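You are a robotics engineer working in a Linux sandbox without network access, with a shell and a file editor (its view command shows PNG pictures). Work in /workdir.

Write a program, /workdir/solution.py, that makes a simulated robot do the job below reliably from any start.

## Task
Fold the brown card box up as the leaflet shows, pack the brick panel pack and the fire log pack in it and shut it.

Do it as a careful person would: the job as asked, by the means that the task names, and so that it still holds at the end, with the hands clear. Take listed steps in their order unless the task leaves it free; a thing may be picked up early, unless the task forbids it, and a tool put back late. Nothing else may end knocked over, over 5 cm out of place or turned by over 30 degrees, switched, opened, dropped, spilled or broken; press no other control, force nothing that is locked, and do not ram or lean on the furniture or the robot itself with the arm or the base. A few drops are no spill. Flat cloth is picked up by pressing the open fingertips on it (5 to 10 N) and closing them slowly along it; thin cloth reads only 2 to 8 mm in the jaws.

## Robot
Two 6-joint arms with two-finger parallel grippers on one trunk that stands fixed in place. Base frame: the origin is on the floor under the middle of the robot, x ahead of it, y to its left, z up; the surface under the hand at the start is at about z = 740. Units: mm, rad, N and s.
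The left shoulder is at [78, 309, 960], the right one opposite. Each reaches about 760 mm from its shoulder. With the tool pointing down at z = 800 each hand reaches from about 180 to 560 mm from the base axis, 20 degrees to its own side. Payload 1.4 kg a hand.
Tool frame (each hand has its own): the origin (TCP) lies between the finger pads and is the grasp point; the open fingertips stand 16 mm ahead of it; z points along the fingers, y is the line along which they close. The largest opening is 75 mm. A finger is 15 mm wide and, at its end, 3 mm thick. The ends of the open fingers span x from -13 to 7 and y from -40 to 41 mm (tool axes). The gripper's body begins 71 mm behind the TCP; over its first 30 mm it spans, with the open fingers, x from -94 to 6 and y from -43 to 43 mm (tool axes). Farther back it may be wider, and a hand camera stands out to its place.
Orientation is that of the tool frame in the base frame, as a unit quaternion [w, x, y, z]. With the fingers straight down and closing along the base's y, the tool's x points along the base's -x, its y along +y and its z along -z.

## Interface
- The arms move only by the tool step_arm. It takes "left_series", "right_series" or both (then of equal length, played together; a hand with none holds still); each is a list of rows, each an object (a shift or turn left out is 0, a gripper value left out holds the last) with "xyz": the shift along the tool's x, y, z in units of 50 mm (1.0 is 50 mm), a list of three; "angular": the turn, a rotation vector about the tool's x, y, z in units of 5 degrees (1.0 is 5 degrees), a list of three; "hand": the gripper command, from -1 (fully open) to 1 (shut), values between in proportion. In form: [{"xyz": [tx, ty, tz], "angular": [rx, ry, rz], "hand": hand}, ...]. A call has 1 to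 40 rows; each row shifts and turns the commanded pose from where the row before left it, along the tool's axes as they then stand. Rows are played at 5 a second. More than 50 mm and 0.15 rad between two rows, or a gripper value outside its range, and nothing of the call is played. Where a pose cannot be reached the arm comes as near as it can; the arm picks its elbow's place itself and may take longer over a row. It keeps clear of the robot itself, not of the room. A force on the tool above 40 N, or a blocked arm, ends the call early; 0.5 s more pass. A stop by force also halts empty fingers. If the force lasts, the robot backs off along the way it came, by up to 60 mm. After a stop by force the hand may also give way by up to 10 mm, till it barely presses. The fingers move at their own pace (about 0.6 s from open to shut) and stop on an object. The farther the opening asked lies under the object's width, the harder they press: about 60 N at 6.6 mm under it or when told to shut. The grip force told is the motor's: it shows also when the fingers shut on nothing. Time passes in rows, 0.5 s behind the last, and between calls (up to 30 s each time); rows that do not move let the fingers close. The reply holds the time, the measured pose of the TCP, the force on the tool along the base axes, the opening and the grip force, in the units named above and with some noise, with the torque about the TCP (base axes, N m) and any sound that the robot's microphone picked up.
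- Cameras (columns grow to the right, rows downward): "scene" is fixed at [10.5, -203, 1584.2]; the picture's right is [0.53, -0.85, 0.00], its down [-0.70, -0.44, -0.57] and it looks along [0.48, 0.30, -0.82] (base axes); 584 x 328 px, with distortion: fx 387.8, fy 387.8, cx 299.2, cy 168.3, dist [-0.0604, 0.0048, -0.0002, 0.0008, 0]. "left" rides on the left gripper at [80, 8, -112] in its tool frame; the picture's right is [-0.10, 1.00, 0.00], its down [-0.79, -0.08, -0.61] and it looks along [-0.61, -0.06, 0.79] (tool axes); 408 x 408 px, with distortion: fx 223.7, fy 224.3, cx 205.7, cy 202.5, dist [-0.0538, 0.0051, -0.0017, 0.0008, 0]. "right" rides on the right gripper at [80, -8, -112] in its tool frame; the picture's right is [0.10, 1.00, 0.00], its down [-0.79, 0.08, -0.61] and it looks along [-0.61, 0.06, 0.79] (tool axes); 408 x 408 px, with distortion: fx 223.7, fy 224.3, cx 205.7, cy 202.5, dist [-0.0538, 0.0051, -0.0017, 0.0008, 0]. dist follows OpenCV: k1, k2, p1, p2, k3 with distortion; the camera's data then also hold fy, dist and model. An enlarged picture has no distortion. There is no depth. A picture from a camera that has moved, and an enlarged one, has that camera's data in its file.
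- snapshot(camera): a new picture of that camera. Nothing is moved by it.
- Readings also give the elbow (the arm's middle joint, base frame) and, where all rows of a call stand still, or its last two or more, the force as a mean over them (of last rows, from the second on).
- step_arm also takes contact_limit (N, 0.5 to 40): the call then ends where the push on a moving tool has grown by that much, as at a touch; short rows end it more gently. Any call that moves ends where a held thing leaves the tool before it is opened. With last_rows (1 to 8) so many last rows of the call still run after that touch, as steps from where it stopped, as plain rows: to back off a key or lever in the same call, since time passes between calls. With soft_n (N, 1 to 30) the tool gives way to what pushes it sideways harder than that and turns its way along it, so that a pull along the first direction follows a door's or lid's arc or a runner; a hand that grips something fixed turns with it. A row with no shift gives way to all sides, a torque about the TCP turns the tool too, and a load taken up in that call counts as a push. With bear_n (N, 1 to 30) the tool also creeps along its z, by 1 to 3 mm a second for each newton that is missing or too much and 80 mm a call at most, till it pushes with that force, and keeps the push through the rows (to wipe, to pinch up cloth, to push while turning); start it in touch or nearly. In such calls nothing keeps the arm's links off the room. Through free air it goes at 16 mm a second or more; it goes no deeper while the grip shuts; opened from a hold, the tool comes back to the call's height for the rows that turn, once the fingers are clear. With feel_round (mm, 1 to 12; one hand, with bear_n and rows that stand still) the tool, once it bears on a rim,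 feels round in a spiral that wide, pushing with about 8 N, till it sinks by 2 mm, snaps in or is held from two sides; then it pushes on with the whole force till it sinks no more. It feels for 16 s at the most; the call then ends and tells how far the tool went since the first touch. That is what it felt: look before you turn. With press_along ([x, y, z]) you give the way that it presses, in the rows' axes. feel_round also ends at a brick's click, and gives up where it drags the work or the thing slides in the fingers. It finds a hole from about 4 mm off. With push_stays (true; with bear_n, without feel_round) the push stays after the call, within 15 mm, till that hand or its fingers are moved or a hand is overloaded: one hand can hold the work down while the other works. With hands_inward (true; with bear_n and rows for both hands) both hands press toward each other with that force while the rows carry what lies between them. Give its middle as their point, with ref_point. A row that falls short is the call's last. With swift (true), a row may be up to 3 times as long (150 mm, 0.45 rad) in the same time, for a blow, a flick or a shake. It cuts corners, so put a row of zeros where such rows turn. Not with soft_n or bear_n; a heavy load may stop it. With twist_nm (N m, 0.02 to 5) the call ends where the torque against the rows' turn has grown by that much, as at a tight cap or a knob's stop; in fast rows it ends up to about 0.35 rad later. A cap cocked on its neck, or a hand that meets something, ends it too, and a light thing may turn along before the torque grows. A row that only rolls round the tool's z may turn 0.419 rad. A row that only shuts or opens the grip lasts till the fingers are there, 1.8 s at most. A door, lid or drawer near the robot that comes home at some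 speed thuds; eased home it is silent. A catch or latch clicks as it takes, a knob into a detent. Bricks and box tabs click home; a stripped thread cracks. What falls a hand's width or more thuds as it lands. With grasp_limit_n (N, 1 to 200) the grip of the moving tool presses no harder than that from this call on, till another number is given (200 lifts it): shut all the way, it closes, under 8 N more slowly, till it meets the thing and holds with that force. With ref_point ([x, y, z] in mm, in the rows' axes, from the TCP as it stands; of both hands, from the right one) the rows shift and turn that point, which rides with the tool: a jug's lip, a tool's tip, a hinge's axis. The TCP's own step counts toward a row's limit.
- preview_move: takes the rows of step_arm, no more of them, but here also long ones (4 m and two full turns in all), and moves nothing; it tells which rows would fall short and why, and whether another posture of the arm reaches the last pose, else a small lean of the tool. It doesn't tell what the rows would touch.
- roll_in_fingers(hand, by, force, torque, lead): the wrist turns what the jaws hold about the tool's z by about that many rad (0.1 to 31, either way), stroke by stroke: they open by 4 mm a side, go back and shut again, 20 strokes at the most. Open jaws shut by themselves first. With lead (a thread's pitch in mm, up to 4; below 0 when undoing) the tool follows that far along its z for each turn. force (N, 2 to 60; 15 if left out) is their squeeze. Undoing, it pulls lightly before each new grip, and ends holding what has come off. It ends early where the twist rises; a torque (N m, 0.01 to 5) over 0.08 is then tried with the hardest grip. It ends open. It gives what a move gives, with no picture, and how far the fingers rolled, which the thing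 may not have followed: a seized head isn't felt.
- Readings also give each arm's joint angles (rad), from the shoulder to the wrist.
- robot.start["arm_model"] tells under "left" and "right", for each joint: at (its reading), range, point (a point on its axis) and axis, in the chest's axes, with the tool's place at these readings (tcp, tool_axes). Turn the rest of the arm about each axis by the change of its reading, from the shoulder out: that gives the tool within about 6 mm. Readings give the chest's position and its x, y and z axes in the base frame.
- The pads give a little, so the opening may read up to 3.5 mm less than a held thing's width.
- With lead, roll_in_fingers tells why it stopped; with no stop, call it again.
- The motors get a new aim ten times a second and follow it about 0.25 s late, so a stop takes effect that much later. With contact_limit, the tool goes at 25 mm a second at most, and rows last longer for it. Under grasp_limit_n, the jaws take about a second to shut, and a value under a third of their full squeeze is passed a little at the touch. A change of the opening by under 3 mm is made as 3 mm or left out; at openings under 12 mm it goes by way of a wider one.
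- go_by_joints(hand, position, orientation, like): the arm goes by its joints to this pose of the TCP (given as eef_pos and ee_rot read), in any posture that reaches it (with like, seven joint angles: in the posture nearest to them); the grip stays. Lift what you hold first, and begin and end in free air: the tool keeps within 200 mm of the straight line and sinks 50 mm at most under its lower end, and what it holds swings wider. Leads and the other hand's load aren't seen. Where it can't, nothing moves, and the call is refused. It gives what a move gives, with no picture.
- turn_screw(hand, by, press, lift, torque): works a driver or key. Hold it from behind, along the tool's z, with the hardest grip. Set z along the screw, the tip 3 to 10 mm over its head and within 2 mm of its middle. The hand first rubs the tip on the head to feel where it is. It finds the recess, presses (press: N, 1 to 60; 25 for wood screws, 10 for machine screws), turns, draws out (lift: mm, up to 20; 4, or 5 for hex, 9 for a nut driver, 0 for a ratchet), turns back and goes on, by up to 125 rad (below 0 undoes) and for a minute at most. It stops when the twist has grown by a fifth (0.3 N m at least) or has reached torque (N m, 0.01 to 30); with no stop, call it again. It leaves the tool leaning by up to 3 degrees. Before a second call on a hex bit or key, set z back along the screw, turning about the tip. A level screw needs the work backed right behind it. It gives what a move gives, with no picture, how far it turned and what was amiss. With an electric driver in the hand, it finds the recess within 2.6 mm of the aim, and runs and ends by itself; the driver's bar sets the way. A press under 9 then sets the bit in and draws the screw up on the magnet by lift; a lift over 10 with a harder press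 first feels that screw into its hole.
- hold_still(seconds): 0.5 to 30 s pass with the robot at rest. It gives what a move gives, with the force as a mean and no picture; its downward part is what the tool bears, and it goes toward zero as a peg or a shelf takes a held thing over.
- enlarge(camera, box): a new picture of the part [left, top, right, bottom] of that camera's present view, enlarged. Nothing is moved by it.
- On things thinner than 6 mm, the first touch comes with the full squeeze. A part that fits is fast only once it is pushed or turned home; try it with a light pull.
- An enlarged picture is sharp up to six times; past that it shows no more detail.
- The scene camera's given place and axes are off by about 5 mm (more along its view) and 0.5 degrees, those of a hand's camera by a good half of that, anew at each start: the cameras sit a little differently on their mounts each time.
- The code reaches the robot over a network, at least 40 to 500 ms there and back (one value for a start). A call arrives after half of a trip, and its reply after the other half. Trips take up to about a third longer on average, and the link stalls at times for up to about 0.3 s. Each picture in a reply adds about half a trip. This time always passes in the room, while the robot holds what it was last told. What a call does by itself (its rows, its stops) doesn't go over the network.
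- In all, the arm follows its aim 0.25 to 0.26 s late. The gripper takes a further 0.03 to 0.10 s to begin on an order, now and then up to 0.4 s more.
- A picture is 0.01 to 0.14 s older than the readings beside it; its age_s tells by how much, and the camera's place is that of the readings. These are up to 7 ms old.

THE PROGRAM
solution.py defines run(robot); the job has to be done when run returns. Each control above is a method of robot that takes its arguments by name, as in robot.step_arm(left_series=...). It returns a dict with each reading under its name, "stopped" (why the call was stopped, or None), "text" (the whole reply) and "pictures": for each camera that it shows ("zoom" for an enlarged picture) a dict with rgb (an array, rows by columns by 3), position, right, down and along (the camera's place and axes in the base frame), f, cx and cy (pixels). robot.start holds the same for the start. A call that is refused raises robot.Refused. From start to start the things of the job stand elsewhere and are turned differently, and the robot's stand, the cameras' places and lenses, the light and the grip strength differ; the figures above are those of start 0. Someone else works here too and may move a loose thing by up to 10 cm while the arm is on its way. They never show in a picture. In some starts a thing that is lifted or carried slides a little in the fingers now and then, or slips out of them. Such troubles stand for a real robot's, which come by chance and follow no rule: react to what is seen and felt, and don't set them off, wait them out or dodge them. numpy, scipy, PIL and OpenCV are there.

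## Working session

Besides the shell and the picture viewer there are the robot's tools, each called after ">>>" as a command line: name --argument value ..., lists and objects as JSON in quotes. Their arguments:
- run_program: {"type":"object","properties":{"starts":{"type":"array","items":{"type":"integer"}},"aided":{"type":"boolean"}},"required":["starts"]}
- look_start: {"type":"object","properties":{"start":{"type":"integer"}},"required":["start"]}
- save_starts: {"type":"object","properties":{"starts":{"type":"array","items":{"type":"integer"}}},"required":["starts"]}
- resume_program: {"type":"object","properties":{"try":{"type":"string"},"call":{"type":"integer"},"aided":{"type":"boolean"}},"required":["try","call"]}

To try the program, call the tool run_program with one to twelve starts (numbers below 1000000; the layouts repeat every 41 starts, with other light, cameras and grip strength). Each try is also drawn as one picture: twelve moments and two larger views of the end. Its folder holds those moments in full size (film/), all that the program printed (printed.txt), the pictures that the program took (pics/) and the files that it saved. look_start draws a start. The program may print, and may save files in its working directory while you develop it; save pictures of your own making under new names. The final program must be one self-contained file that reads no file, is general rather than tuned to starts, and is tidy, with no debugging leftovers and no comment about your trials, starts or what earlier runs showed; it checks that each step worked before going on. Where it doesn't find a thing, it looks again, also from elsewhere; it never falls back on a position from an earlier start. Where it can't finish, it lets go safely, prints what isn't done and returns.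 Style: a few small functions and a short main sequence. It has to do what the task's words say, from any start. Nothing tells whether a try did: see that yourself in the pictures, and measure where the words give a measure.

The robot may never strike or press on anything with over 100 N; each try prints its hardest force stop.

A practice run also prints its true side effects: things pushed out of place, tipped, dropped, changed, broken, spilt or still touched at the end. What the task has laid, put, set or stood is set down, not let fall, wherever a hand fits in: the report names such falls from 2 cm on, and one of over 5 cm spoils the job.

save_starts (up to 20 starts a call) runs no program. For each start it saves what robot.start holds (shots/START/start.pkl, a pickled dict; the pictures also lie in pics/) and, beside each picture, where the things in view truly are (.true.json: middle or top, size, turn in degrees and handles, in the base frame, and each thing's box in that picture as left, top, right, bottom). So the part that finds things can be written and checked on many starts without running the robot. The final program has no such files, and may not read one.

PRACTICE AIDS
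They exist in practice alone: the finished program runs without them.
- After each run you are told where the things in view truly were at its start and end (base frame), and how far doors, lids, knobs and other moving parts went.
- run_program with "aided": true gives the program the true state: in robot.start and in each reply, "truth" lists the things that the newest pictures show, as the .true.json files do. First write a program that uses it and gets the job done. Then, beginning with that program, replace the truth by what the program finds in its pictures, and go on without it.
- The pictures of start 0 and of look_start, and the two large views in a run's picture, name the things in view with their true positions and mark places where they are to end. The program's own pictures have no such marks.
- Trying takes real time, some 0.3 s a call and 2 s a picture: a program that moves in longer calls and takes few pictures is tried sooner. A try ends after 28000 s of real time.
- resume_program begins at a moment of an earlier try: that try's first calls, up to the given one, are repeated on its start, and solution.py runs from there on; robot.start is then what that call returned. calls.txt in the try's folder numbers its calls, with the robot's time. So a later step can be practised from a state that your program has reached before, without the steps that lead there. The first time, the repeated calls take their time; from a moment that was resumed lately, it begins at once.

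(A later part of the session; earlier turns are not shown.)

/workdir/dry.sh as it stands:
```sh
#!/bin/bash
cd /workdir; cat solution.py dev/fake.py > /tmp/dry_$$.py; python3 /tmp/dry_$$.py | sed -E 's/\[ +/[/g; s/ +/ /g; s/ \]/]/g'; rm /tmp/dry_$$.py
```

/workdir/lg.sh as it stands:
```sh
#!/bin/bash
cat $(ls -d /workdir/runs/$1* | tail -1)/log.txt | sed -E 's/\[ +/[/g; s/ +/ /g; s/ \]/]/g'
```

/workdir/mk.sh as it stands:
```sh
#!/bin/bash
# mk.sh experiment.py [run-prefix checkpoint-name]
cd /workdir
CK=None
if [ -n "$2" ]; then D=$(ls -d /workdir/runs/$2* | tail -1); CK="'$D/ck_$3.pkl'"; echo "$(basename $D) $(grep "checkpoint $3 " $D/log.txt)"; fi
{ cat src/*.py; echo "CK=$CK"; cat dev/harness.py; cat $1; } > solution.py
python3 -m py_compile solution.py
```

```bash
cd /workdir && cat dev/s4.py dev/s5.py dev/s6.py dev/fake.py dev/sheet.py dev/plot.py
```

```text
def press(c):
    L,R=c.arms; arm=R
    rise(arm,75); p=vec(-57.5,0,55); go(arm,p+6*UP,B(0,0,90),70)
    for f in (2,12,20,26):
        arm.follow([(p-2*UP,None,-UP*f)],pace=3,rest=2); fine(c,f'press {f} {c.local(arm.pose()[0])}')
    arm.follow([(p,None,-10*UP),(p,None,0*UP),(p+UP*12,None,0*UP)]); fine(c,'off'); rise(arm,90); away(arm); checkpoint(c,'front')
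def flap(c,arm,name,along,length,R1,R2,R3,last,H,wait,r=34):
    hold(c.arms[arm is c.left],*H,85); note(c,'hold')
    for _ in range(3):
        h,f,q=crease(name,c.angles,along)
        ok=lift(arm,h,f,length,R1,85,squeeze=5.5,force=2.5); note(c,f'lift {ok}'); rise(arm,70); sync(c,**{name:35})
        if ok: break
    assert c.angles[name]>15
    h,f,q=crease(name,c.angles,along)
    go(arm,h+f*(length+10)+UP*8,R2,70)
    short=swing(arm,h,f,q,r,12,last,R2,2.5,6,R3); note(c,f'over {short:.1f} e{err(arm)}'); c.last=c.robot.hold_still(seconds=wait)
    swing(arm,h,f,q,r,last,0.52*last,R2,0,0,R3); sync(c,**{name:0.6*last}); note(c,'rest'); rise(arm,85)
def wings(c):
    L,R=c.arms; sync(c)
    flap(c,L,'right wing',180,42.3,B(9,10,-90),B(4,15,-90),B(24,15,-90),158,(178,45,B(-20,-10,90)),8); away(L)
    flap(c,L,'left wing',180,42.3,B(-9,10,-90),B(-10,15,-90),B(-26,15,-90),158,(178,-22,B(10,-30,60)),8); away(L)
    flap(c,L,'tuck',0,42.5,B(0,9,0),B(0,20,0),None,100,(150,0,B(0,-22,0)),3); away(L); away(R); checkpoint(c,'wings')
def experiment(c):
    c.robot.verbose=False; L,R=c.arms
    stages={'stays':[press,wings],'front':[wings]}
    for f in stages[CK.split('ck_')[1][:-4]]: f(c)
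def lidlog(c,s):
    if FAKE(c): return note(c,s)
    d={t['name'][15:]:t['now'] for t in c.robot.truth if 'now' in t}; b=thing(c,'brown card box')
    log(' >',s,b['centre'],b['tilt'],[d.get(k) for k in('back wall','lid','lid flap','left lid wing','right lid wing')],c.local(c.left.pose()[0]),c.local(c.right.pose()[0]))
def on_wall(c):
    R=c.right; A=B(0,-45,0); p=vec(-60.5,0,53.6)-foremost(A,-UP)*[1,0,1]
    go(R,p+6*UP,A,75); R.follow([(p,None,-UP*f) for f in (1,5,10)],pace=4); lidlog(c,'held')
def raise_lid(c):
    L,R=c.arms; sync(c); on_wall(c); A=B(0,28,0)
    go(L,vec(275,0,14),A,90)
    def under(b,l,d=28,f=64): return 64+51*cosd(b)+118*cosd(b+l)+d*cosd(b+l+f)+4*sind(b+l+f),51*sind(b)+118*sind(b+l)+d*sind(b+l+f)-3*cosd(b+l+f)
    for seg,b in (([under(0,0),under(7,1),under(15,3)],15),([under(23,6),under(30,9)],30),([under(38,12),under(46,15)],46),([under(48,15,0),(152,118),(135,98),(108,85)],65),([(85,62),(68,45)],90)):
        L.follow([(vec(u,0,z),A,vec(-0.7,0,0.5)) for u,z in seg]); sync(c,False,back=b); lidlog(c,np.round(seg[-1]))
    assert c.angles['back']>70
    L.follow([(vec(68,0,45),A,vec(-3.5,0,0))],rest=25); lidlog(c,'wall')
    L.follow([(vec(u,0,z),A,0*UP) for u,z in ((70,45),(110,50),(160,65),(185,85))]); sync(c,False,back=50); lidlog(c,'back'); checkpoint(c,'preset'); over(c)
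def on(b,l,r,f,k=33,g=68):
    t=b+l; n=vec(-sind(t),0,cosd(t)); A=B(0,k,0); ahead=vec(-cosd(k),0,sind(k))
    p=vec(64+51*cosd(b)+r*cosd(t),0,1.4+51*sind(b)+r*sind(t))-n*1.4
    return p-ahead*(g/2+(3 if ahead@n>0 else 0)),A,n*f,g
def over(c):
    L,R=c.arms
    L.follow([(vec(215,0,70),B(0,33,0),0*UP,68)])
    for seg in ([(45,0,92,0),(62,3,90,.5),(78,8,85,.5)],[(88,22,76,1)],[(90,42,68,1.5)],[(90,55,63,1.5)],0,[(90,64,60,1.5)]):
        if not seg: R.follow([(vec(-66,0,58),None,0*UP),(vec(-100,0,66),None,0*UP),(vec(-100,0,105),B(0,-38,0),0*UP)]); lidlog(c,'left'); continue
        L.follow([on(*x) for x in seg],pace=8,rest=2); sync(c,False,back=seg[-1][0],lid=seg[-1][1]); lidlog(c,seg[-1])
    checkpoint(c,'over'); tuck_in(c)
def tuck_in(c):
    L,R=c.arms; A=B(0,-38,0)
    def face(t,f,F,d=27,off=0):
        n=vec(-sind(t+f),0,cosd(t+f)); p=vec(66+118*cosd(t)+d*cosd(t+f),0,52.2+118*sind(t)+d*sind(t+f))
        return p-n*(1.4+off+foremost(A,n)@n),A,n*F
    R.follow([face(154,58,0,off=12)]); R.settle()
    for (t,f,F),back in (((154,62,0.5),0),((154,78,1.5),0.5),((154,92,2.5),1.5),((155,105,3.5),2.5),((161,104,3.5),2.5)):
        p,Rl,push,g=on(90,t-90,60,1.5,33-(t-154)*0.8); p=p+vec(0,0,0)
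        c.play({R:R.rows(R.line([(c.at(*face(t,f,F)[0]),None)],4),c.turn@face(t,f,F)[2]),L:L.rows(L.line([(c.at(*p),c.turn@Rl)],4),c.turn@(push+vec(-back,0,0)))},rest=2)
        sync(c,False,lid=t-90,tuck=f); lidlog(c,(t,f,err(L),err(R)))
    L.follow([on(90,77,60,3,23)],pace=4,rest=2); sync(c,False,lid=77); lidlog(c,'77')
    R.follow([(vec(-70,0,64),None,0*UP),(vec(-100,0,70),None,0*UP)],pace=6); lidlog(c,'off'); away(R)
    for f in (3,6,10): L.follow([on(90,90,62,f,15)],pace=4,rest=2); sync(c,False,lid=90); lidlog(c,f)
    L.follow([on(90,90,62,10,15)],rest=30); lidlog(c,'pressed'); checkpoint(c,'down')
    L.follow([on(90,90,62,0,15),(vec(45,0,80),None,0*UP),(vec(80,0,160),None,0*UP)],pace=5); lidlog(c,'off'); c.last=c.robot.hold_still(seconds=10); lidlog(c,'end')
def experiment(c):
    c.robot.verbose=False; L,R=c.arms
    stages={'front':[wings,raise_lid],'wings':[raise_lid],'preset':[over],'over':[tuck_in]}
    for f in stages[CK.split('ck_')[1][:-4]]: f(c)
def probe(c,arm,name,along,length,R,squeeze,tn):
    hinge,out,q=crease(name,c.angles,along); y = 20 * np.sign(R[:, 1] @ out)
    hinge = vec(*hinge[:2], 0) - foremost(R, -UP, (y,)) + UP * 3 * abs(R[2, 1])
    arm.move((c.at(*(hinge + out * (length + 8) + 12 * UP)),c.turn@R)); arm.move((c.at(*(hinge + out * (length + 8) + 5 * UP)),None))
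    arm.follow([(hinge + out * (length + 7), None, -UP * down) for down in (1, 5)], pace=3, rest=2)
    z0=hinge[2]; hinge[2] = c.local(arm.pose()[0])[2]
    for inward, down in ((4, 1.5), (2, 6), (squeeze, 6)):
        arm.follow([(hinge + out * length, None, -out * inward - UP * down)], pace=2, rest=2)
    def st():
        e=c.local(arm.pose()[0])-hinge; w=[t['now'] for t in c.robot.truth if t['name'].endswith(tn)]
        return f"({e@out-length:.1f},{e[2]:.1f}|{length*sind(w[0]) if w else -9:.1f} F{-np.array(c.last[arm.side+'_force'])@c.turn@-out:.0f})"
    o=[f'z{hinge[2]-z0:.1f}',st()]
    for a,f in ((0,-2),(2,0),(5,1),(9,1.5)):
        along, across = out * cosd(a) + UP * sind(a), UP * cosd(a) - out * sind(a)
        arm.follow([(hinge + along * length, None, across * f - along * squeeze)],pace=50,rest=1); o.append(st())
    arm.follow([(hinge+out*(length+8)+12*UP,None,0*UP)])
    return ' '.join(o)
def experiment(c):
    L,R=c.arms; sync(c); c.robot.verbose=False
    hold(R,178,-22,B(10,-30,60),85,25); note(c,f'hold {err(R)}')
    go(L,vec(180,120,20),B(-6,0,-90),85,grip=40)
    for a,sq in (((-6,0,-90),5.5),((-9,10,-90),5.5),((-9,0,-90),5.5),((-3,0,-90),5.5),((-14,0,-90),5.5),((-6,0,-90),9),((-9,10,-90),9),((-9,-8,-90),5.5)):
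        log(a,sq,probe(c,L,'left wing',180,42.3,B(*a),sq,'left lid wing')); sync(c)
    note(c,'end')
_rows=Arm.rows
def rows_(self,goals,push=None):
    self.__dict__.setdefault('_t',[]).extend(goals); return _rows(self,goals,push)
Arm.rows=rows_; Arm.trace=property(lambda s:s.__dict__.setdefault('_t',[])); Arm.learn=lambda s:None
class Fake:
    class Refused(Exception): pass
    def __init__(s,start,cell=None):
        s.start=start; s.r={k:v for k,v in (cell.last if cell else start).items() if k!='pictures'}; s.r['text']=''; s.r['stopped']=None
        s.arms={k:Arm(None,k,start) for k in('left','right')}
        s.aim={k:(getattr(cell,k).aim.copy() if cell else a.rest.copy()) for k,a in s.arms.items()}
        for a in s.arms.values(): a.truly=a.fk
    def step_arm(s,**kw):
        r=dict(s.r); c=s.spy.cell; s.g={k:r[k+'_gripper_width'] for k in s.arms}
        for A in c.arms:
            if not hasattr(A,'now'): A.now=A.goal
        n=max(len(kw.get(k+'_series') or []) for k in s.arms)
        G={A.side:A.trace[:] for A in c.arms}
        for i in range(max(map(len,G.values()))):
            for A in c.arms:
                if i<len(G[A.side]): A.now=G[A.side][i]
                s.g[A.side]=A.grip
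            clearance(s)
        for A in c.arms: A.trace.clear()
        for k,a in s.arms.items():
            rows=kw.get(k+'_series') or []
            assert len(rows)<=40
            q=np.array(r[k+'_joint angles'])
            for row in rows:
                p,R=a.fk(s.aim[k])[:2]; p=p-R@TIP; d=np.array(row.get('xyz',[0,0,0]))*50; w=np.radians(np.array(row.get('angular',[0,0,0]))*5)
                assert np.linalg.norm(d)<=50 and np.linalg.norm(w)<=0.15,(d,w)
                p,R=p+R@d,R@rmat(w); s.aim[k],m=a.ik(p+R@TIP,R,s.aim[k],0)
                if m>1: log('FAKE miss',k,m)
                q[JOINTS]=getattr(c,k).goal
                if 'hand' in row: r[k+'_gripper_width']=round((1-row['hand'])*37.5,1)
            r[k+'_joint angles']=list(q)
        r['time']+=0.5+0.2*max(len(kw.get(k+'_series') or []) for k in s.arms); s.r=r
        return r
    def hold_still(s,**kw): return s.r
    def snapshot(s,camera): return dict(s.r,pictures={camera:s.start['pictures'][camera]})
    def enlarge(s,camera,box): return dict(s.r,pictures={'zoom':s.start['pictures'][camera]})
from scipy.spatial import cKDTree
def cloud(opening):
    rng=np.random.default_rng(0); P=[]
    for S in hand_solids(opening)+[block((60,108),(-30,30),(-112,-160)),block((-20,80),(-8,8),(-140,-160))]:
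        for i in range(len(S)):
            for j in range(i): P.append(np.linspace(S[i],S[j],int(np.linalg.norm(S[i]-S[j])/7)+2))
    return np.vstack(P)
_cl={}
def body(a,q,g):
    g=int(round(g/5)*5)
    if g not in _cl: _cl[g]=cloud(g)
    p,R,pts,_=a.truly(q); H=_cl[g]@R.T+p
    links=np.vstack([np.linspace(pts[i],pts[i+1],12) for i in (1,2,3)]+[np.linspace(pts[4],p+R@vec(-44,0,-150),5)])
    return H,_cl[g],links
def guard(H,L,s):
    own=np.vstack([L[:12],np.linspace(vec(60,300*s,830),vec(60,300*s,960),6)])
    return min(np.hypot(np.maximum(H[:,0]-148,0),np.maximum(H[:,2]-828,0)).min()-32,cKDTree(own).query(H)[0].min()-90)
def boxcloud(c):
    P=[];N=[]
    for n,(R,t) in panel_frames(c.angles).items():
        o=np.array(PANELS[n][3],float); E=np.vstack([np.linspace(a,b,int(np.linalg.norm(a-b)/4)+2) for a,b in zip(o,np.roll(o,-1,0))]); E=np.vstack([E,(E+E.mean(0))/2])
        P.append((np.c_[E,np.full(len(E),1.4)]@R.T+t)@c.turn.T+c.origin); N+=[n]*len(E)
    return np.vstack(P),N
WORST={}; ROD=vec(*eval(os.environ.get('ROD','555,-309')))
REC=[]
def clearance(f):
    c=f.spy.cell
    if not hasattr(c,'origin'): return
    B={a.side:body(a,a.now,f.g[a.side]) for a in c.arms}; REC.append((B,boxcloud(c)[0]))
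    (H1,_,L1),(H2,_,L2)=B.values(); t1,t2=cKDTree(H1),cKDTree(H2)
    d={'hands':min(t1.query(H2)[0].min(),t1.query(L2)[0].min()-36,t2.query(L1)[0].min()-36,cKDTree(L1).query(L2)[0].min()-72)}
    P,N=boxcloud(c); T=cKDTree(P)
    for k,(H,loc,L) in B.items():
        hi=loc[:,2]<-55; dd,ii=T.query(H[hi]); j=dd.argmin(); d[f'{k}{"cam" if loc[hi][j,0]>20 else ""}-{N[ii[j]]}']=dd[j]
        fi=(loc[:,2]>=-55)&(loc[:,2]<-14); dd,ii=T.query(H[fi]); j=dd.argmin(); d[f'{k}finger-{N[ii[j]]}']=dd[j]+7
        d[k+'-table']=H[hi,2].min()-TABLE
        d[k+'-guard']=guard(H,L,1 if k=='left' else -1)+10
        rod=np.linspace(vec(*ROD,745),vec(*ROD,926),20); t=cKDTree(rod); d[k+'-rod']=min(t.query(H)[0].min()-8,t.query(L)[0].min()-44)
    for a in c.arms: d[a.side+'-J6']=np.degrees(np.minimum(a.now-a.limits[:,0],a.limits[:,1]-a.now)).min()+5
    d['box-rod']=np.abs(P[:,:2]-ROD).max(1).min()-28
    for k,v in d.items(): WORST[k]=min(WORST.get(k,999),v)
def best_hold(c,other,since,us,vs,lx=range(-30,31,10),ly=range(-40,41,10),rolls=range(-90,91,30),top=4):
    w='left' if other.side=='right' else 'right'; rec=REC[since:]
    tH=cKDTree(np.vstack([b[w][0][::3] for b,_ in rec])); tL=cKDTree(np.vstack([b[w][2] for b,_ in rec])); tB=cKDTree(np.vstack([p for _,p in rec[::5]])); out=[]
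    nominal=rz(90*round(c.heading/90)).T
    for u in us:
      for v in vs:
        for a in [(x,y,r) for x in lx for y in ly for r in rolls]:
            R=c.turn@nominal@tool(*a); p=c.at(u,v,3); H=_cl[0][::5]@R.T+p; hi=_cl[0][::5,2]<-25
            d=(tH.query(H,distance_upper_bound=70)[0].min(),tB.query(H[hi],distance_upper_bound=40)[0].min())
            out.append((min(d[0],60,2*d[1])-0.15*np.hypot(*a[:2])-0.02*abs(a[2]),u,v,a,d))
    out.sort(key=lambda o:-o[0]); n=0
    for sc,u,v,a,d in out:
        R=c.turn@nominal@tool(*a); p=c.at(u,v,3)
        if not other.reaches([(p,R),(p+UP*90,R)]): continue
        q=other.ik(p,R,other.rest)[0]; H,_,L=body(other,q,0)
        dl=min(tL.query(H)[0].min()-36,tH.query(L)[0].min()-36,tL.query(L)[0].min()-72); foot=guard(H,L,other.sign)
        if dl<20 or foot<8: continue
        log('   HOLD',other.side,u,v,a,np.round(d),round(dl),round(foot)); n+=1
        if n>=top: break
_note=note
def note(c,s):
    log('  >',s,{k:int(v) for k,v in WORST.items() if v<(30 if k=='hands' else 12)}); WORST.clear()
_Spy=Spy
class Spy(_Spy):
    def __init__(s,r): super().__init__(r); r.spy=s
import json,glob,re
_n=int(re.search(r'start(\d+)',CK).group(1)) if CK else int(os.environ.get('S',0))
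_st=pickle.load(open(f'/workdir/shots/{_n}/start.pkl','rb'))
_t=json.load(open(glob.glob(f'/workdir/shots/{_n}/pics/*scene*.true.json')[0])); _st['truth']=_t if isinstance(_t,list) else _t['things']
os.chdir('/tmp'); run(Fake(_st,thaw(None,CK) if CK else None))
import sys,pickle,cv2,numpy as np,glob
run=sorted(glob.glob('/workdir/runs/%s*'%(sys.argv[1] if sys.argv[1]!='-' else '')))[-1]
out=pickle.load(open(run+'/out.pkl','rb')); idx=[int(i) for i in sys.argv[2].split(',')] if len(sys.argv)>2 and sys.argv[2]!='all' else range(1,len(out)+1)
cols=int(sys.argv[3]) if len(sys.argv)>3 else 4; H=int(sys.argv[4]) if len(sys.argv)>4 else 340
ims=[]
for i in idx:
    im=out[i-1][1]['rgb'][:,:,::-1]; im=cv2.resize(im,(im.shape[1]*H//im.shape[0],H),interpolation=cv2.INTER_AREA); im=(255*(im/255.)**0.8).astype(np.uint8)
    cv2.putText(im,str(i),(5,20),0,0.7,(0,0,255),2); ims.append(im)
rows=[np.hstack(ims[i:i+cols]) for i in range(0,len(ims),cols)]; w=max(r.shape[1] for r in rows)
cv2.imwrite('/workdir/pics/a.png',np.vstack([np.pad(r,((0,0),(0,w-r.shape[1]),(0,0))) for r in rows]))
def scatter(sets,cols=6,w=280,h=200):
    ims=[]
    for name,x,y in sets:
        im=np.full((h,w,3),255,np.uint8); x=np.array(x);y=np.array(y)
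        x0,x1,y0,y1=x.min(),x.max()+1e-9,y.min(),y.max()+1e-9
        X=lambda v:int(8+(v-x0)/(x1-x0)*(w-16)); Y=lambda v:int(h-8-(v-y0)/(y1-y0)*(h-40))
        cv2.line(im,(0,Y(0)),(w,Y(0)),(200,200,200)); cv2.line(im,(X(0),0),(X(0),h),(200,200,200))
        for a,c in zip(x,y): cv2.circle(im,(X(a),Y(c)),1,(200,0,0),-1)
        cv2.putText(im,f'{name} x[{x0:.2g},{x1:.2g}] y[{y0:.2g},{y1:.2g}]',(2,14),0,0.4,(0,0,0)); cv2.rectangle(im,(0,0),(w,h),(0,0,0)); ims.append(im)
    while len(ims)%cols: ims.append(ims[0]*0)
    cv2.imwrite('/workdir/pics/a.png',np.vstack([np.hstack(ims[i:i+cols]) for i in range(0,len(ims),cols)]))
```

View /workdir/start0/pics/000_scene.png

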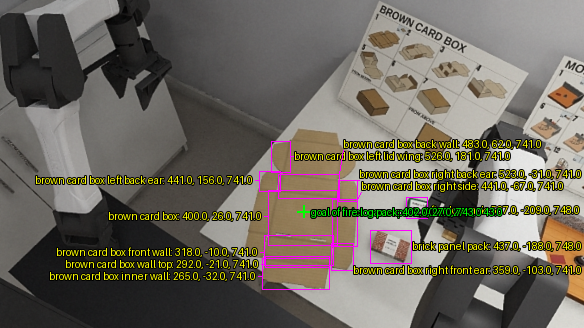

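```bash
cd /workdir && ./lg.sh 048 | tail -30; ./lg.sh 047 | tail -30; ls pics | head -50; ls runs/048_start0; python3 - <<'E'
import json,glob
t=json.load(open(glob.glob('/workdir/shots/0/pics/*scene*.true.json')[0]))
for x in (t if isinstance(t,list) else t['things']): print(x)
E
```

```text
== checkpoint wings call 387
 > held [392.0, -46.0, 742.0] 0 [-0.0, 0.0, 56.4, 85.0, None] [302.6 29.1 151.8] [-61.5 0.8 51.4]
 > (225, 35) [392.0, -46.0, 741.0] 0 [None, 4.7, 76.7, 85.0, 95.2] [234.4 0.8 31.1] [-61. 0.9 51.9]
 > (170, 94) [392.0, -46.0, 741.0] 0 [None, 48.2, 109.4, 85.0, 95.2] [182. -0.8 95.9] [-61.1 1.2 51.2]
 > (108, 85) [392.0, -47.0, 742.0] 0 [-0.0, 21.0, None, 85.0, 95.2] [107.3 0.7 86.2] [-61.4 1. 51.2]
 > (68, 45) [392.0, -47.0, 742.0] 0 [-0.0, 21.0, None, 85.0, 95.2] [64.7 1.2 47.6] [-61.2 1.1 51.5]
 > wall [392.0, -47.0, 742.0] 0 [-0.0, 21.0, None, 85.0, 95.2] [52.1 -3.3 55.6] [-61.2 1.1 51.5]
 > back [392.0, -47.0, 742.0] 0 [-0.0, 21.0, 61.9, 85.0, 95.2] [184.1 -2.1 85.6] [-61. 0.9 51.6]
== checkpoint preset call 401
 > (78, 8, 85, 0.5) [392.0, -47.0, 742.0] 0 [-0.0, 15.4, None, 85.0, 95.2] [112.1 2. 116.9] [-60.8 0.9 51.9]
 > (88, 22, 76, 1) [392.0, -47.0, 742.0] 0 [-0.0, 15.4, None, 85.0, 95.2] [70. 2.2 105.7] [-60.8 1.1 51.5]
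 > (90, 42, 68, 1.5) [392.0, -47.0, 742.0] 0 [-0.0, 15.4, None, 85.0, 95.2] [49.7 3.2 82.7] [-60.8 1.1 51.5]
 > (90, 55, 63, 1.5) [392.0, -47.0, 742.0] 0 [-0.0, 15.4, None, 85.0, 95.2] [45.4 4.7 67.7] [-60.8 1.1 51.5]
 > left [392.0, -48.0, 742.0] 0 [-0.3, 15.5, None, 85.0, 95.2] [45.8 5.2 66.1] [-100.8 -0.6 107.2]
 > (90, 64, 60, 1.5) [392.0, -48.0, 742.0] 0 [-0.3, 15.5, None, 85.0, 95.2] [42.9 4.1 58.3] [-100.5 -0.2 106.9]
== checkpoint over call 408
 > (154, 62, array([3. , 3.8, -2.6]), array([-0.4, -1.2, -0.5])) [392.0, -48.0, 742.0] 0 [-0.3, 15.5, None, 85.0, 95.2] [42.2 3.8 58.8] [-63.1 -1.1 88.8]
 > (154, 78, array([0. , 3.1, -1.7]), array([1.8, 0.1, -0.4])) [392.0, -48.0, 742.0] 0 [-0.3, 15.5, None, 85.0, 95.2] [39.2 3.1 59.8] [-56.5 0.1 83.6]
 > (154, 92, array([-3.1, 2.4, -0.2]), array([2.6, 1.7, -3.3])) [392.0, -48.0, 742.0] 0 [-0.3, 15.5, None, 85.0, 95.2] [36.1 2.4 61.2] [-51. 1.7 77.1]
 > (155, 105, array([-7.5, -0.1, 3.9]), array([6.1, 1.4, -0.4])) [392.0, -48.0, 742.0] 0 [-0.3, 15.5, None, 85.0, 95.2] [31.5 -0.1 64.8] [-42.9 1.4 75.7]
 > (161, 104, array([-10.3, 0.2, 5.6]), array([10. , -0.1, 6.7])) [392.0, -48.0, 742.0] 0 [-0.3, 15.5, None, 85.0, 95.2] [27.6 0.2 63.2] [-41.5 -0.1 70.7]
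 > 77 [392.0, -48.0, 742.0] 0 [-0.3, 15.5, None, 85.0, 95.2] [40.5 3.5 48.] [-41.5 -0.1 70.7]
 > off [392.0, -48.0, 742.0] 0 [-0.3, 15.5, None, 85.0, 95.2] [40.5 2.9 47.5] [-96.2 1. 72.8]
 > 3 [392.0, -48.0, 742.0] 0 [-0.3, 15.5, None, 85.0, 95.2] [41.7 2.6 37.1] [-195.9 82.8 152.5]
 > 6 [392.0, -48.0, 742.0] 0 [-0.3, 15.5, None, 85.0, 95.2] [46.4 3. 29.6] [-195.9 83.5 152.1]
 > 10 [392.0, -48.0, 742.0] 0 [-0.3, 15.5, None, 85.0, 95.2] [57.1 7.8 16.5] [-195.9 83.5 152.1]
 > pressed [392.0, -48.0, 742.0] 0 [-0.3, 15.5, None, 85.0, 95.2] [57.7 8.4 16.1] [-196.4 84.1 152.5]
== checkpoint down call 423
 > off [392.0, -48.0, 742.0] 0 [-0.3, 15.5, 47.4, 85.0, 95.2] [79.9 0.7 157.9] [-196.4 84.8 152.1]
 > end [392.0, -48.0, 742.0] 0 [-0.3, 15.5, 47.4, 85.0, 95.2] [79.7 -0.4 159.9] [-197.2 85.2 152.2]
 > held 5.6 [380.0, -55.0, 741.0] 0 [44.4, 0.8, 95.0, 89.7, 102.1] [186.2 1.3 93.2] [-59.2 1.5 53.4]
 > (75, 12, 92, 0.5) [380.0, -55.0, 742.0] 0 [78.7, 3.8, 95.0, 89.7, 102.1] [87.3 0.9 142.1] [-59.2 1.5 53.4]
 > (85, 28, 88, 1) [380.0, -55.0, 742.0] 0 [90.5, 15.5, 95.0, 89.7, 102.1] [40.7 2.7 134.2] [-59.2 1.5 53.4]
 > (90, 45, 84, 1.5) [380.0, -55.0, 743.0] 1 [90.5, 40.8, 95.0, 89.7, 102.1] [12.8 3.4 111.3] [-59.2 1.5 53.4]
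 > (90, 58, 82, 1.5) [380.0, -55.0, 742.0] 0 [90.5, 55.2, 95.0, 89.7, 102.1] [2.1 2.9 96.] [-58.9 1.6 53.6]
 > (90, 64, 80, 2) [380.0, -55.0, 741.0] 0 [90.5, 57.0, 95.0, 89.7, 102.1] [0.6 3.4 93.3] [-59.2 1.5 53.4]
 > (90, 70, 80, 2) [380.0, -55.0, 741.0] 0 [90.5, 57.4, 95.0, 89.7, 102.1] [0.3 3. 92.2] [-59.2 1.5 53.4]
 > (90, 76, 80, 2.5) [380.0, -55.0, 741.0] 0 [90.5, 57.6, 95.0, 89.7, 102.1] [-0.3 3.7 91.4] [-59.3 1.5 53.4]
 > left [382.0, -60.0, 741.0] 0 [90.5, 74.0, 102.0, 89.7, 102.1] [-11.4 1.3 73.8] [-195.5 45.3 157.2]
 > (90, 83, 80, 2.5) [382.0, -60.0, 741.0] 0 [90.5, 81.8, 102.0, 89.7, 102.1] [-14. 1.1 65.] [-195.5 45.9 156.7]
 > (90, 90, 80, 3) [382.0, -60.0, 741.0] 0 [89.6, 91.2, 101.8, 89.7, 102.1] [-14. 1.5 53.5] [-195.6 45.9 156.7]
 > (90, 90, 80, 8) [381.0, -58.0, 741.0] 0 [89.7, 94.1, 102.4, 89.7, 102.1] [-11.5 1.6 49.] [-195.7 46.6 156.3]
== checkpoint down call 424
 > pressed [381.0, -58.0, 741.0] 0 [89.8, 94.2, 103.1, 89.7, 102.1] [-11.5 1.6 49.] [-196.2 46.7 156.6]
 > off [382.0, -63.0, 741.0] 0 [85.0, 71.7, 101.9, 89.7, 102.1] [-9.1 -0.1 85.1] [-196.2 46.7 156.6]
 > end [382.0, -63.0, 742.0] 0 [84.8, 70.6, 101.9, 89.7, 102.1] [-8.5 -0.2 87.3] [-196.3 47.2 156.5]
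a.png
b.png
calls.txt
ck_down.pkl
ck_over.pkl
ck_preset.pkl
ck_wings.pkl
film
film.png
log.txt
out.pkl
printed.txt
solution.py
{'name': 'brown card box', 'centre': [400.0, 26.0, 741.0], 'size': [153.0, 128.0, 3.0], 'yaw': -66.0, 'tilt': 0, 'foot_top_z': [740.0, 743.0], 'box': [268, 190, 337, 245]}
{'name': 'brick panel pack', 'centre': [437.0, -188.0, 748.0], 'size': [81.0, 48.0, 16.0], 'yaw': -82.0, 'tilt': 0, 'foot_top_z': [740.0, 756.0], 'box': [370, 230, 411, 263]}
{'name': 'brown card box inside', 'top': [402.0, 27.0, 743.0], 'size': [126.0, 91.0], 'yaw': -66.0}
{'name': 'fire log pack', 'centre': [567.0, -209.0, 748.0], 'size': [62.0, 42.0, 17.0], 'yaw': -74.0, 'tilt': 0, 'foot_top_z': [740.0, 757.0], 'box': [406, 197, 427, 218]}
{'name': 'brass tie rod', 'centre': [555.0, -309.0, 836.0], 'size': [16.0, 16.0, 180.0], 'yaw': 90.0, 'tilt': 1, 'foot_top_z': [746.0, 926.0]}
{'name': 'brown card box right front ear', 'centre': [359.0, -103.0, 741.0], 'handles': [[336.0, -108.0, 741.0]], 'moves': 'turns', 'axis': [-0.4, 0.92, 0.0], 'pivot': [386.0, -92.0, 741.0], 'now': -0.0, 'shut_open': [90.0, 0.0], 'box': [331, 243, 353, 270]}
{'name': 'brown card box right side', 'centre': [441.0, -67.0, 741.0], 'moves': 'turns', 'axis': [-0.92, -0.4, 0.0], 'pivot': [431.0, -44.0, 741.0], 'now': -0.0, 'shut_open': [90.0, 0.0], 'box': [332, 199, 357, 246]}
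{'name': 'stair tread', 'centre': [532.0, -420.0, 773.0], 'size': [72.0, 32.0, 67.0], 'yaw': 96.0, 'tilt': 0, 'foot_top_z': [740.0, 807.0]}
{'name': 'brown card box inner wall', 'centre': [265.0, -32.0, 741.0], 'handles': [[250.0, -39.0, 741.0]], 'moves': 'turns', 'axis': [-0.4, 0.92, 0.0], 'pivot': [289.0, -22.0, 741.0], 'now': -0.0, 'shut_open': [90.0, 0.0], 'box': [262, 258, 329, 289]}
{'name': 'brown card box wall top', 'centre': [292.0, -21.0, 741.0], 'moves': 'turns', 'axis': [-0.4, 0.92, 0.0], 'pivot': [295.0, -20.0, 741.0], 'now': -0.0, 'shut_open': [90.0, 0.0], 'box': [265, 256, 329, 267]}
{'name': 'stair tread', 'centre': [653.0, -307.0, 773.0], 'size': [72.0, 32.0, 67.0], 'yaw': 84.0, 'tilt': 0, 'foot_top_z': [740.0, 807.0]}
{'name': 'brown card box front wall', 'centre': [318.0, -10.0, 741.0], 'moves': 'turns', 'axis': [-0.4, 0.92, 0.0], 'pivot': [342.0, 1.0, 741.0], 'now': -0.0, 'shut_open': [90.0, 0.0], 'box': [264, 235, 333, 265]}
{'name': 'brown card box right back ear', 'centre': [523.0, -31.0, 741.0], 'handles': [[541.0, -19.0, 741.0]], 'moves': 'turns', 'axis': [0.4, -0.92, 0.0], 'pivot': [497.0, -43.0, 741.0], 'now': 0.0, 'shut_open': [90.0, 0.0], 'box': [338, 180, 357, 201]}
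{'name': 'brown card box left back ear', 'centre': [441.0, 156.0, 741.0], 'handles': [[465.0, 155.0, 741.0]], 'moves': 'turns', 'axis': [0.4, -0.92, 0.0], 'pivot': [415.0, 145.0, 741.0], 'now': 0.0, 'shut_open': [90.0, 0.0], 'box': [259, 171, 280, 191]}
{'name': 'brown card box left lid wing', 'centre': [526.0, 181.0, 741.0], 'handles': [[531.0, 200.0, 741.0]], 'moves': 'turns', 'axis': [0.92, 0.4, 0.0], 'pivot': [531.0, 162.0, 741.0], 'now': 0.0, 'shut_open': [90.0, 0.0], 'box': [271, 141, 290, 172]}
{'name': 'brown card box back wall', 'centre': [483.0, 62.0, 741.0], 'moves': 'turns', 'axis': [0.4, -0.92, 0.0], 'pivot': [459.0, 52.0, 741.0], 'now': -0.0, 'shut_open': [90.0, 0.0], 'box': [278, 174, 339, 198]}
```

```bash
cd /workdir && ls runs; python3 - <<'E'
import pickle,glob
for r in sorted(glob.glob('/workdir/runs/*'))[:16]:
    try:
        o=pickle.load(open(r+'/out.pkl','rb'))
        print(r,len(o),[ (x[0] if isinstance(x,tuple) else type(x)) for x in o][:10] if isinstance(o,list) else type(o))
    except Exception as e: print(r,'-',len(glob.glob(r+'/pics/*.png')))
E
ls runs/001*/pics
```

```text
002_start0
003_start0
004_start0
005_start0
006_start0
006_start14
006_start15
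007_start0
008_start0
009_start0
010_start0
011_start0
012_start0
013_start0
014_start0
015_start0
016_start0
017_start0
018_start0
019_start0
020_start0
021_start0
022_start0
023_start0
024_start0
025_start0
026_start0
027_start0
028_start0
029_start0
030_start0
031_start0
032_start0
033_start0
034_start0
035_start0
036_start0
037_start0
038_start0
039_start0
040_start0
041_start0
042_start0
043_start0
044_start0
045_start0
046_start0
047_start0
048_start0
049_start0
050_start0
051_start0
/workdir/runs/002_start0 - 10
/workdir/runs/003_start0 20 ['scene', 'scene', 'scene', 'scene', 'scene', 'scene', 'scene', 'scene', 'right', 'scene']
/workdir/runs/004_start0 8 ['scene', 'scene', 'scene', 'scene', 'scene', 'scene', 'scene', 'scene']
/workdir/runs/005_start0 21 ['left', 'left', 'right', 'right', 'right', 'right', 'right', 'right', 'right', 'right']
/workdir/runs/006_start0 66 ['left', 'left', 'left', 'left', 'left', 'left', 'left', 'left', 'left', 'left']
/workdir/runs/006_start14 66 ['left', 'left', 'left', 'left', 'left', 'left', 'left', 'left', 'left', 'left']
/workdir/runs/006_start15 66 ['left', 'left', 'left', 'left', 'left', 'left', 'left', 'left', 'left', 'left']
/workdir/runs/007_start0 11 ['left', 'left', 'left', 'left', 'left', 'left', 'right', 'right', 'right', 'right']
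/workdir/runs/008_start0 19 ['left', 'left', 'left', 'left', 'left', 'left', 'right', 'right', 'right', 'right']
/workdir/runs/009_start0 11 ['left', 'left', 'left', 'left', 'left', 'left', 'right', 'right', 'right', 'right']
/workdir/runs/010_start0 17 ['left', 'left', 'left', 'left', 'left', 'left', 'right', 'right', 'right', 'right']
/workdir/runs/011_start0 1 ['right']
/workdir/runs/012_start0 1 ['right']
/workdir/runs/013_start0 1 ['right']
/workdir/runs/014_start0 2 ['right', 'left']
/workdir/runs/015_start0 12 ['left', 'left', 'left', 'left', 'left', 'left', 'right', 'right', 'right', 'right']ls: cannot access 'runs/001*/pics': No such file or directory
```

View /workdir/runs/047_start0/film.png

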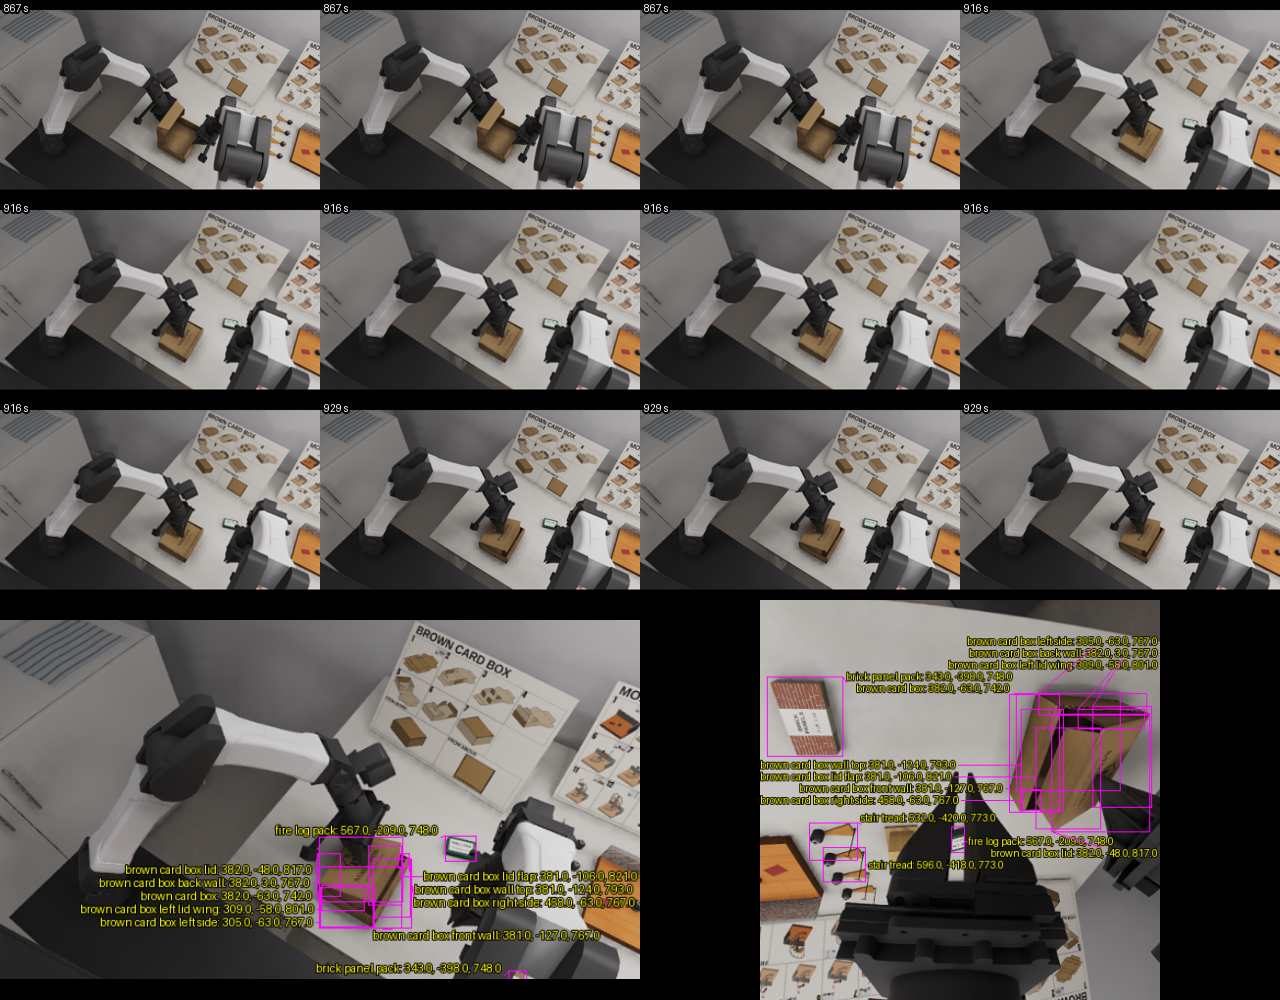

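```bash
cd /workdir && ./mk.sh "dev/s3.py dev/s4.py dev/s5.py" 048 wings && ./dry.sh
```

```text
048_start0 == checkpoint wings call 387
 > held {}
 > [233. 77.] {'leftfinger-tuck': 9}
 > [197. 128.] {}
 > [144. 165.] {}
 > [108 85] {'left-tuck': 0, 'leftfinger-tuck': 7, 'leftfinger-right wing': 11, 'left-right wing': 1}
 > [68 45] {'left-lid': 0, 'leftfinger-lid': 7, 'left-right wing': 0}
 > wall {'left-lid': 2}
 > back {'left-lid': 4}
== checkpoint preset call 403
 > (78, 8, 85, 0.5) {'left-tuck': 1, 'leftfinger-tuck': 7, 'leftfinger-lid': 7}
 > (88, 22, 76, 1) {'left-tuck': 0, 'leftfinger-lid': 8, 'leftfinger-tuck': 7}
 > (90, 42, 68, 1.5) {'leftfinger-lid': 7, 'left-right wing': 9}
 > (90, 55, 63, 1.5) {}
 > left {}
 > (90, 64, 60, 1.5) {}
== checkpoint over call 410
 > (154, 62, array([0.8, -0.5, 0.3]), array([-0.8, -0.2, 0.4])) {}
 > (154, 78, array([1. , -0.7, 0.1]), array([-0.8, -0.2, 0.4])) {}
 > (154, 92, array([1. , -0.7, 0.1]), array([-0.8, -0.2, 0.4])) {}
 > (155, 105, array([0.4, -1. , 0.4]), array([-0.8, -0.2, 0.4])) {}
 > (161, 104, array([0.4, -1. , 0.4]), array([1. , 0.7, 0.2])) {}
 > 77 {}
 > off {}
 > 3 {}
 > 6 {}
 > 10 {}
 > pressed {}
== checkpoint down call 424
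 > off {}
 > end {}
```

>>> resume_program --try "048_start0" --call 387 --aided true

```text
start 0: the program ran to its end; ended at 851 s after 13 calls; force stops 0; side effects: order box roll is still touched; picture: runs/052_start0/film.png
truly, at the start (base frame, mm): brown card box middle [400.0, 26.0, 741.0], turned -66.0 degrees; brick panel pack middle [437.0, -188.0, 748.0], turned -82.0 degrees; brown card box inside top [402.0, 27.0, 743.0], turned -66.0 degrees; fire log pack middle [567.0, -209.0, 748.0], turned -74.0 degrees; brass tie rod middle [555.0, -309.0, 836.0], turned 90.0 degrees; brown card box right front ear middle [359.0, -103.0, 741.0], turned to -0.0 degrees (shut 90.0, open 0.0); brown card box right side middle [441.0, -67.0, 741.0], turned to -0.0 degrees (shut 90.0, open 0.0); stair tread middle [532.0, -420.0, 773.0], turned 96.0 degrees; brown card box inner wall middle [265.0, -32.0, 741.0], turned to -0.0 degrees (shut 90.0, open 0.0); brown card box wall top middle [292.0, -21.0, 741.0], turned to -0.0 degrees (shut 90.0, open 0.0); stair tread middle [653.0, -307.0, 773.0], turned 84.0 degrees; brown card box front wall middle [318.0, -10.0, 741.0], turned to -0.0 degrees (shut 90.0, open 0.0); brown card box right back ear middle [523.0, -31.0, 741.0], turned to 0.0 degrees (shut 90.0, open 0.0); brown card box left back ear middle [441.0, 156.0, 741.0], turned to 0.0 degrees (shut 90.0, open 0.0); brown card box left lid wing middle [526.0, 181.0, 741.0], turned to 0.0 degrees (shut 90.0, open 0.0); brown card box back wall middle [483.0, 62.0, 741.0], turned to -0.0 degrees (shut 90.0, open 0.0)
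truly, at the end (base frame, mm): brown card box middle [392.0, -46.0, 742.0], turned 6.0 degrees; brick panel pack middle [343.0, -398.0, 748.0], turned 180.0 degrees; brown card box inside top [392.0, -45.0, 743.0], turned 6.0 degrees; fire log pack middle [567.0, -209.0, 748.0], turned -74.0 degrees; brown card box wall top middle [398.0, -106.0, 793.0], turned to 89.0 degrees (shut 90.0, open 0.0); brown card box front wall middle [399.0, -110.0, 767.0], turned to 90.4 degrees (shut 90.0, open 0.0); brown card box inner wall middle [398.0, -103.0, 767.0], turned to 90.1 degrees (shut 90.0, open 0.0); brown card box left back ear middle [337.0, 12.0, 767.0], turned to 83.1 degrees (shut 90.0, open 0.0); brown card box right back ear middle [433.0, 22.0, 767.0], turned to 84.8 degrees (shut 90.0, open 0.0); brown card box back wall middle [382.0, 43.0, 742.0], turned to -0.0 degrees (shut 90.0, open 0.0); brown card box left side middle [315.0, -55.0, 767.0], turned to 89.2 degrees (shut 90.0, open 0.0); brown card box right side middle [468.0, -38.0, 767.0], turned to 89.2 degrees (shut 90.0, open 0.0); brown card box lid middle [373.0, 127.0, 742.0], turned to 0.0 degrees (shut 90.0, open 0.0); brown card box right lid wing middle [442.0, 138.0, 760.0], turned to 95.2 degrees (shut 90.0, open 0.0); brown card box left lid wing middle [299.0, 122.0, 760.0], turned to 85.0 degrees (shut 90.0, open 0.0); brown card box lid flap middle [365.0, 197.0, 759.0], turned to 56.6 degrees (shut 90.0, open 0.0)
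truly, parts that move: brown card box right front ear turns from 90 (shut) to 0 (open) degrees: -0 at the start, -0 to -0 on the way, -0 at the end; brown card box right side turns from 90 (shut) to 0 (open) degrees: -0 at the start, -0 to 89.2 on the way, 89.2 at the end; brown card box inner wall turns from 90 (shut) to 0 (open) degrees: -0 at the start, -0 to 90.2 on the way, 90.1 at the end; brown card box wall top turns from 90 (shut) to 0 (open) degrees: -0 at the start, -0 to 89 on the way, 89 at the end; brown card box front wall turns from 90 (shut) to 0 (open) degrees: -0 at the start, -0 to 90.4 on the way, 90.4 at the end; brown card box right back ear turns from 90 (shut) to 0 (open) degrees: 0 at the start, 0 to 84.9 on the way, 84.8 at the end; brown card box left back ear turns from 90 (shut) to 0 (open) degrees: 0 at the start, 0 to 83.2 on the way, 83.1 at the end; brown card box left lid wing turns from 90 (shut) to 0 (open) degrees: 0 at the start, 0 to 161.8 on the way, 85 at the end
```

```bash
cd /workdir && ./lg.sh 052
```

```text
 > held [392.0, -46.0, 741.0] 0 [-0.0, 0.0, 56.4, 85.0, 95.2] [302.5 28.4 152.2] [-60.7 0.7 51.1]
 > [233. 77.] [392.0, -46.0, 742.0] 0 [9.9, 8.4, 62.9, 85.0, 95.2] [232.4 0.6 75.8] [-60.3 0.4 51.5]
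 > [197. 128.] [392.0, -46.0, 742.0] 0 [-0.0, 0.1, 56.6, 85.0, 95.2] [196.2 -0.3 128.2] [-60.3 0.4 51.5]
 > [144. 165.] [392.0, -46.0, 742.0] 0 [-0.0, 0.1, 56.6, 85.0, 95.2] [141.3 -1.5 166.1] [-60.3 0.4 51.5]
 > [108 85] [392.0, -46.0, 742.0] 0 [-0.0, 0.0, 56.6, 85.0, 95.2] [105.8 2.3 87.6] [-60. 0.4 51.7]
 > [68 45] [392.0, -46.0, 742.0] 0 [-0.0, 0.0, 56.6, 85.0, 95.2] [65.2 2.5 48.3] [-60. 0.4 51.7]
Traceback (most recent call last):
 File "solution.py", line 688, in run
 try: experiment(c)
 ~~~~~~~~~~^^^
 File "solution.py", line 906, in experiment
 for f in stages[CK.split('ck_')[1][:-4]]: f(c)
 ~^^^
 File "solution.py", line 874, in raise_lid
 assert c.angles['back']>70
 ^^^^^^^^^^^^^^^^^^^
AssertionError
```

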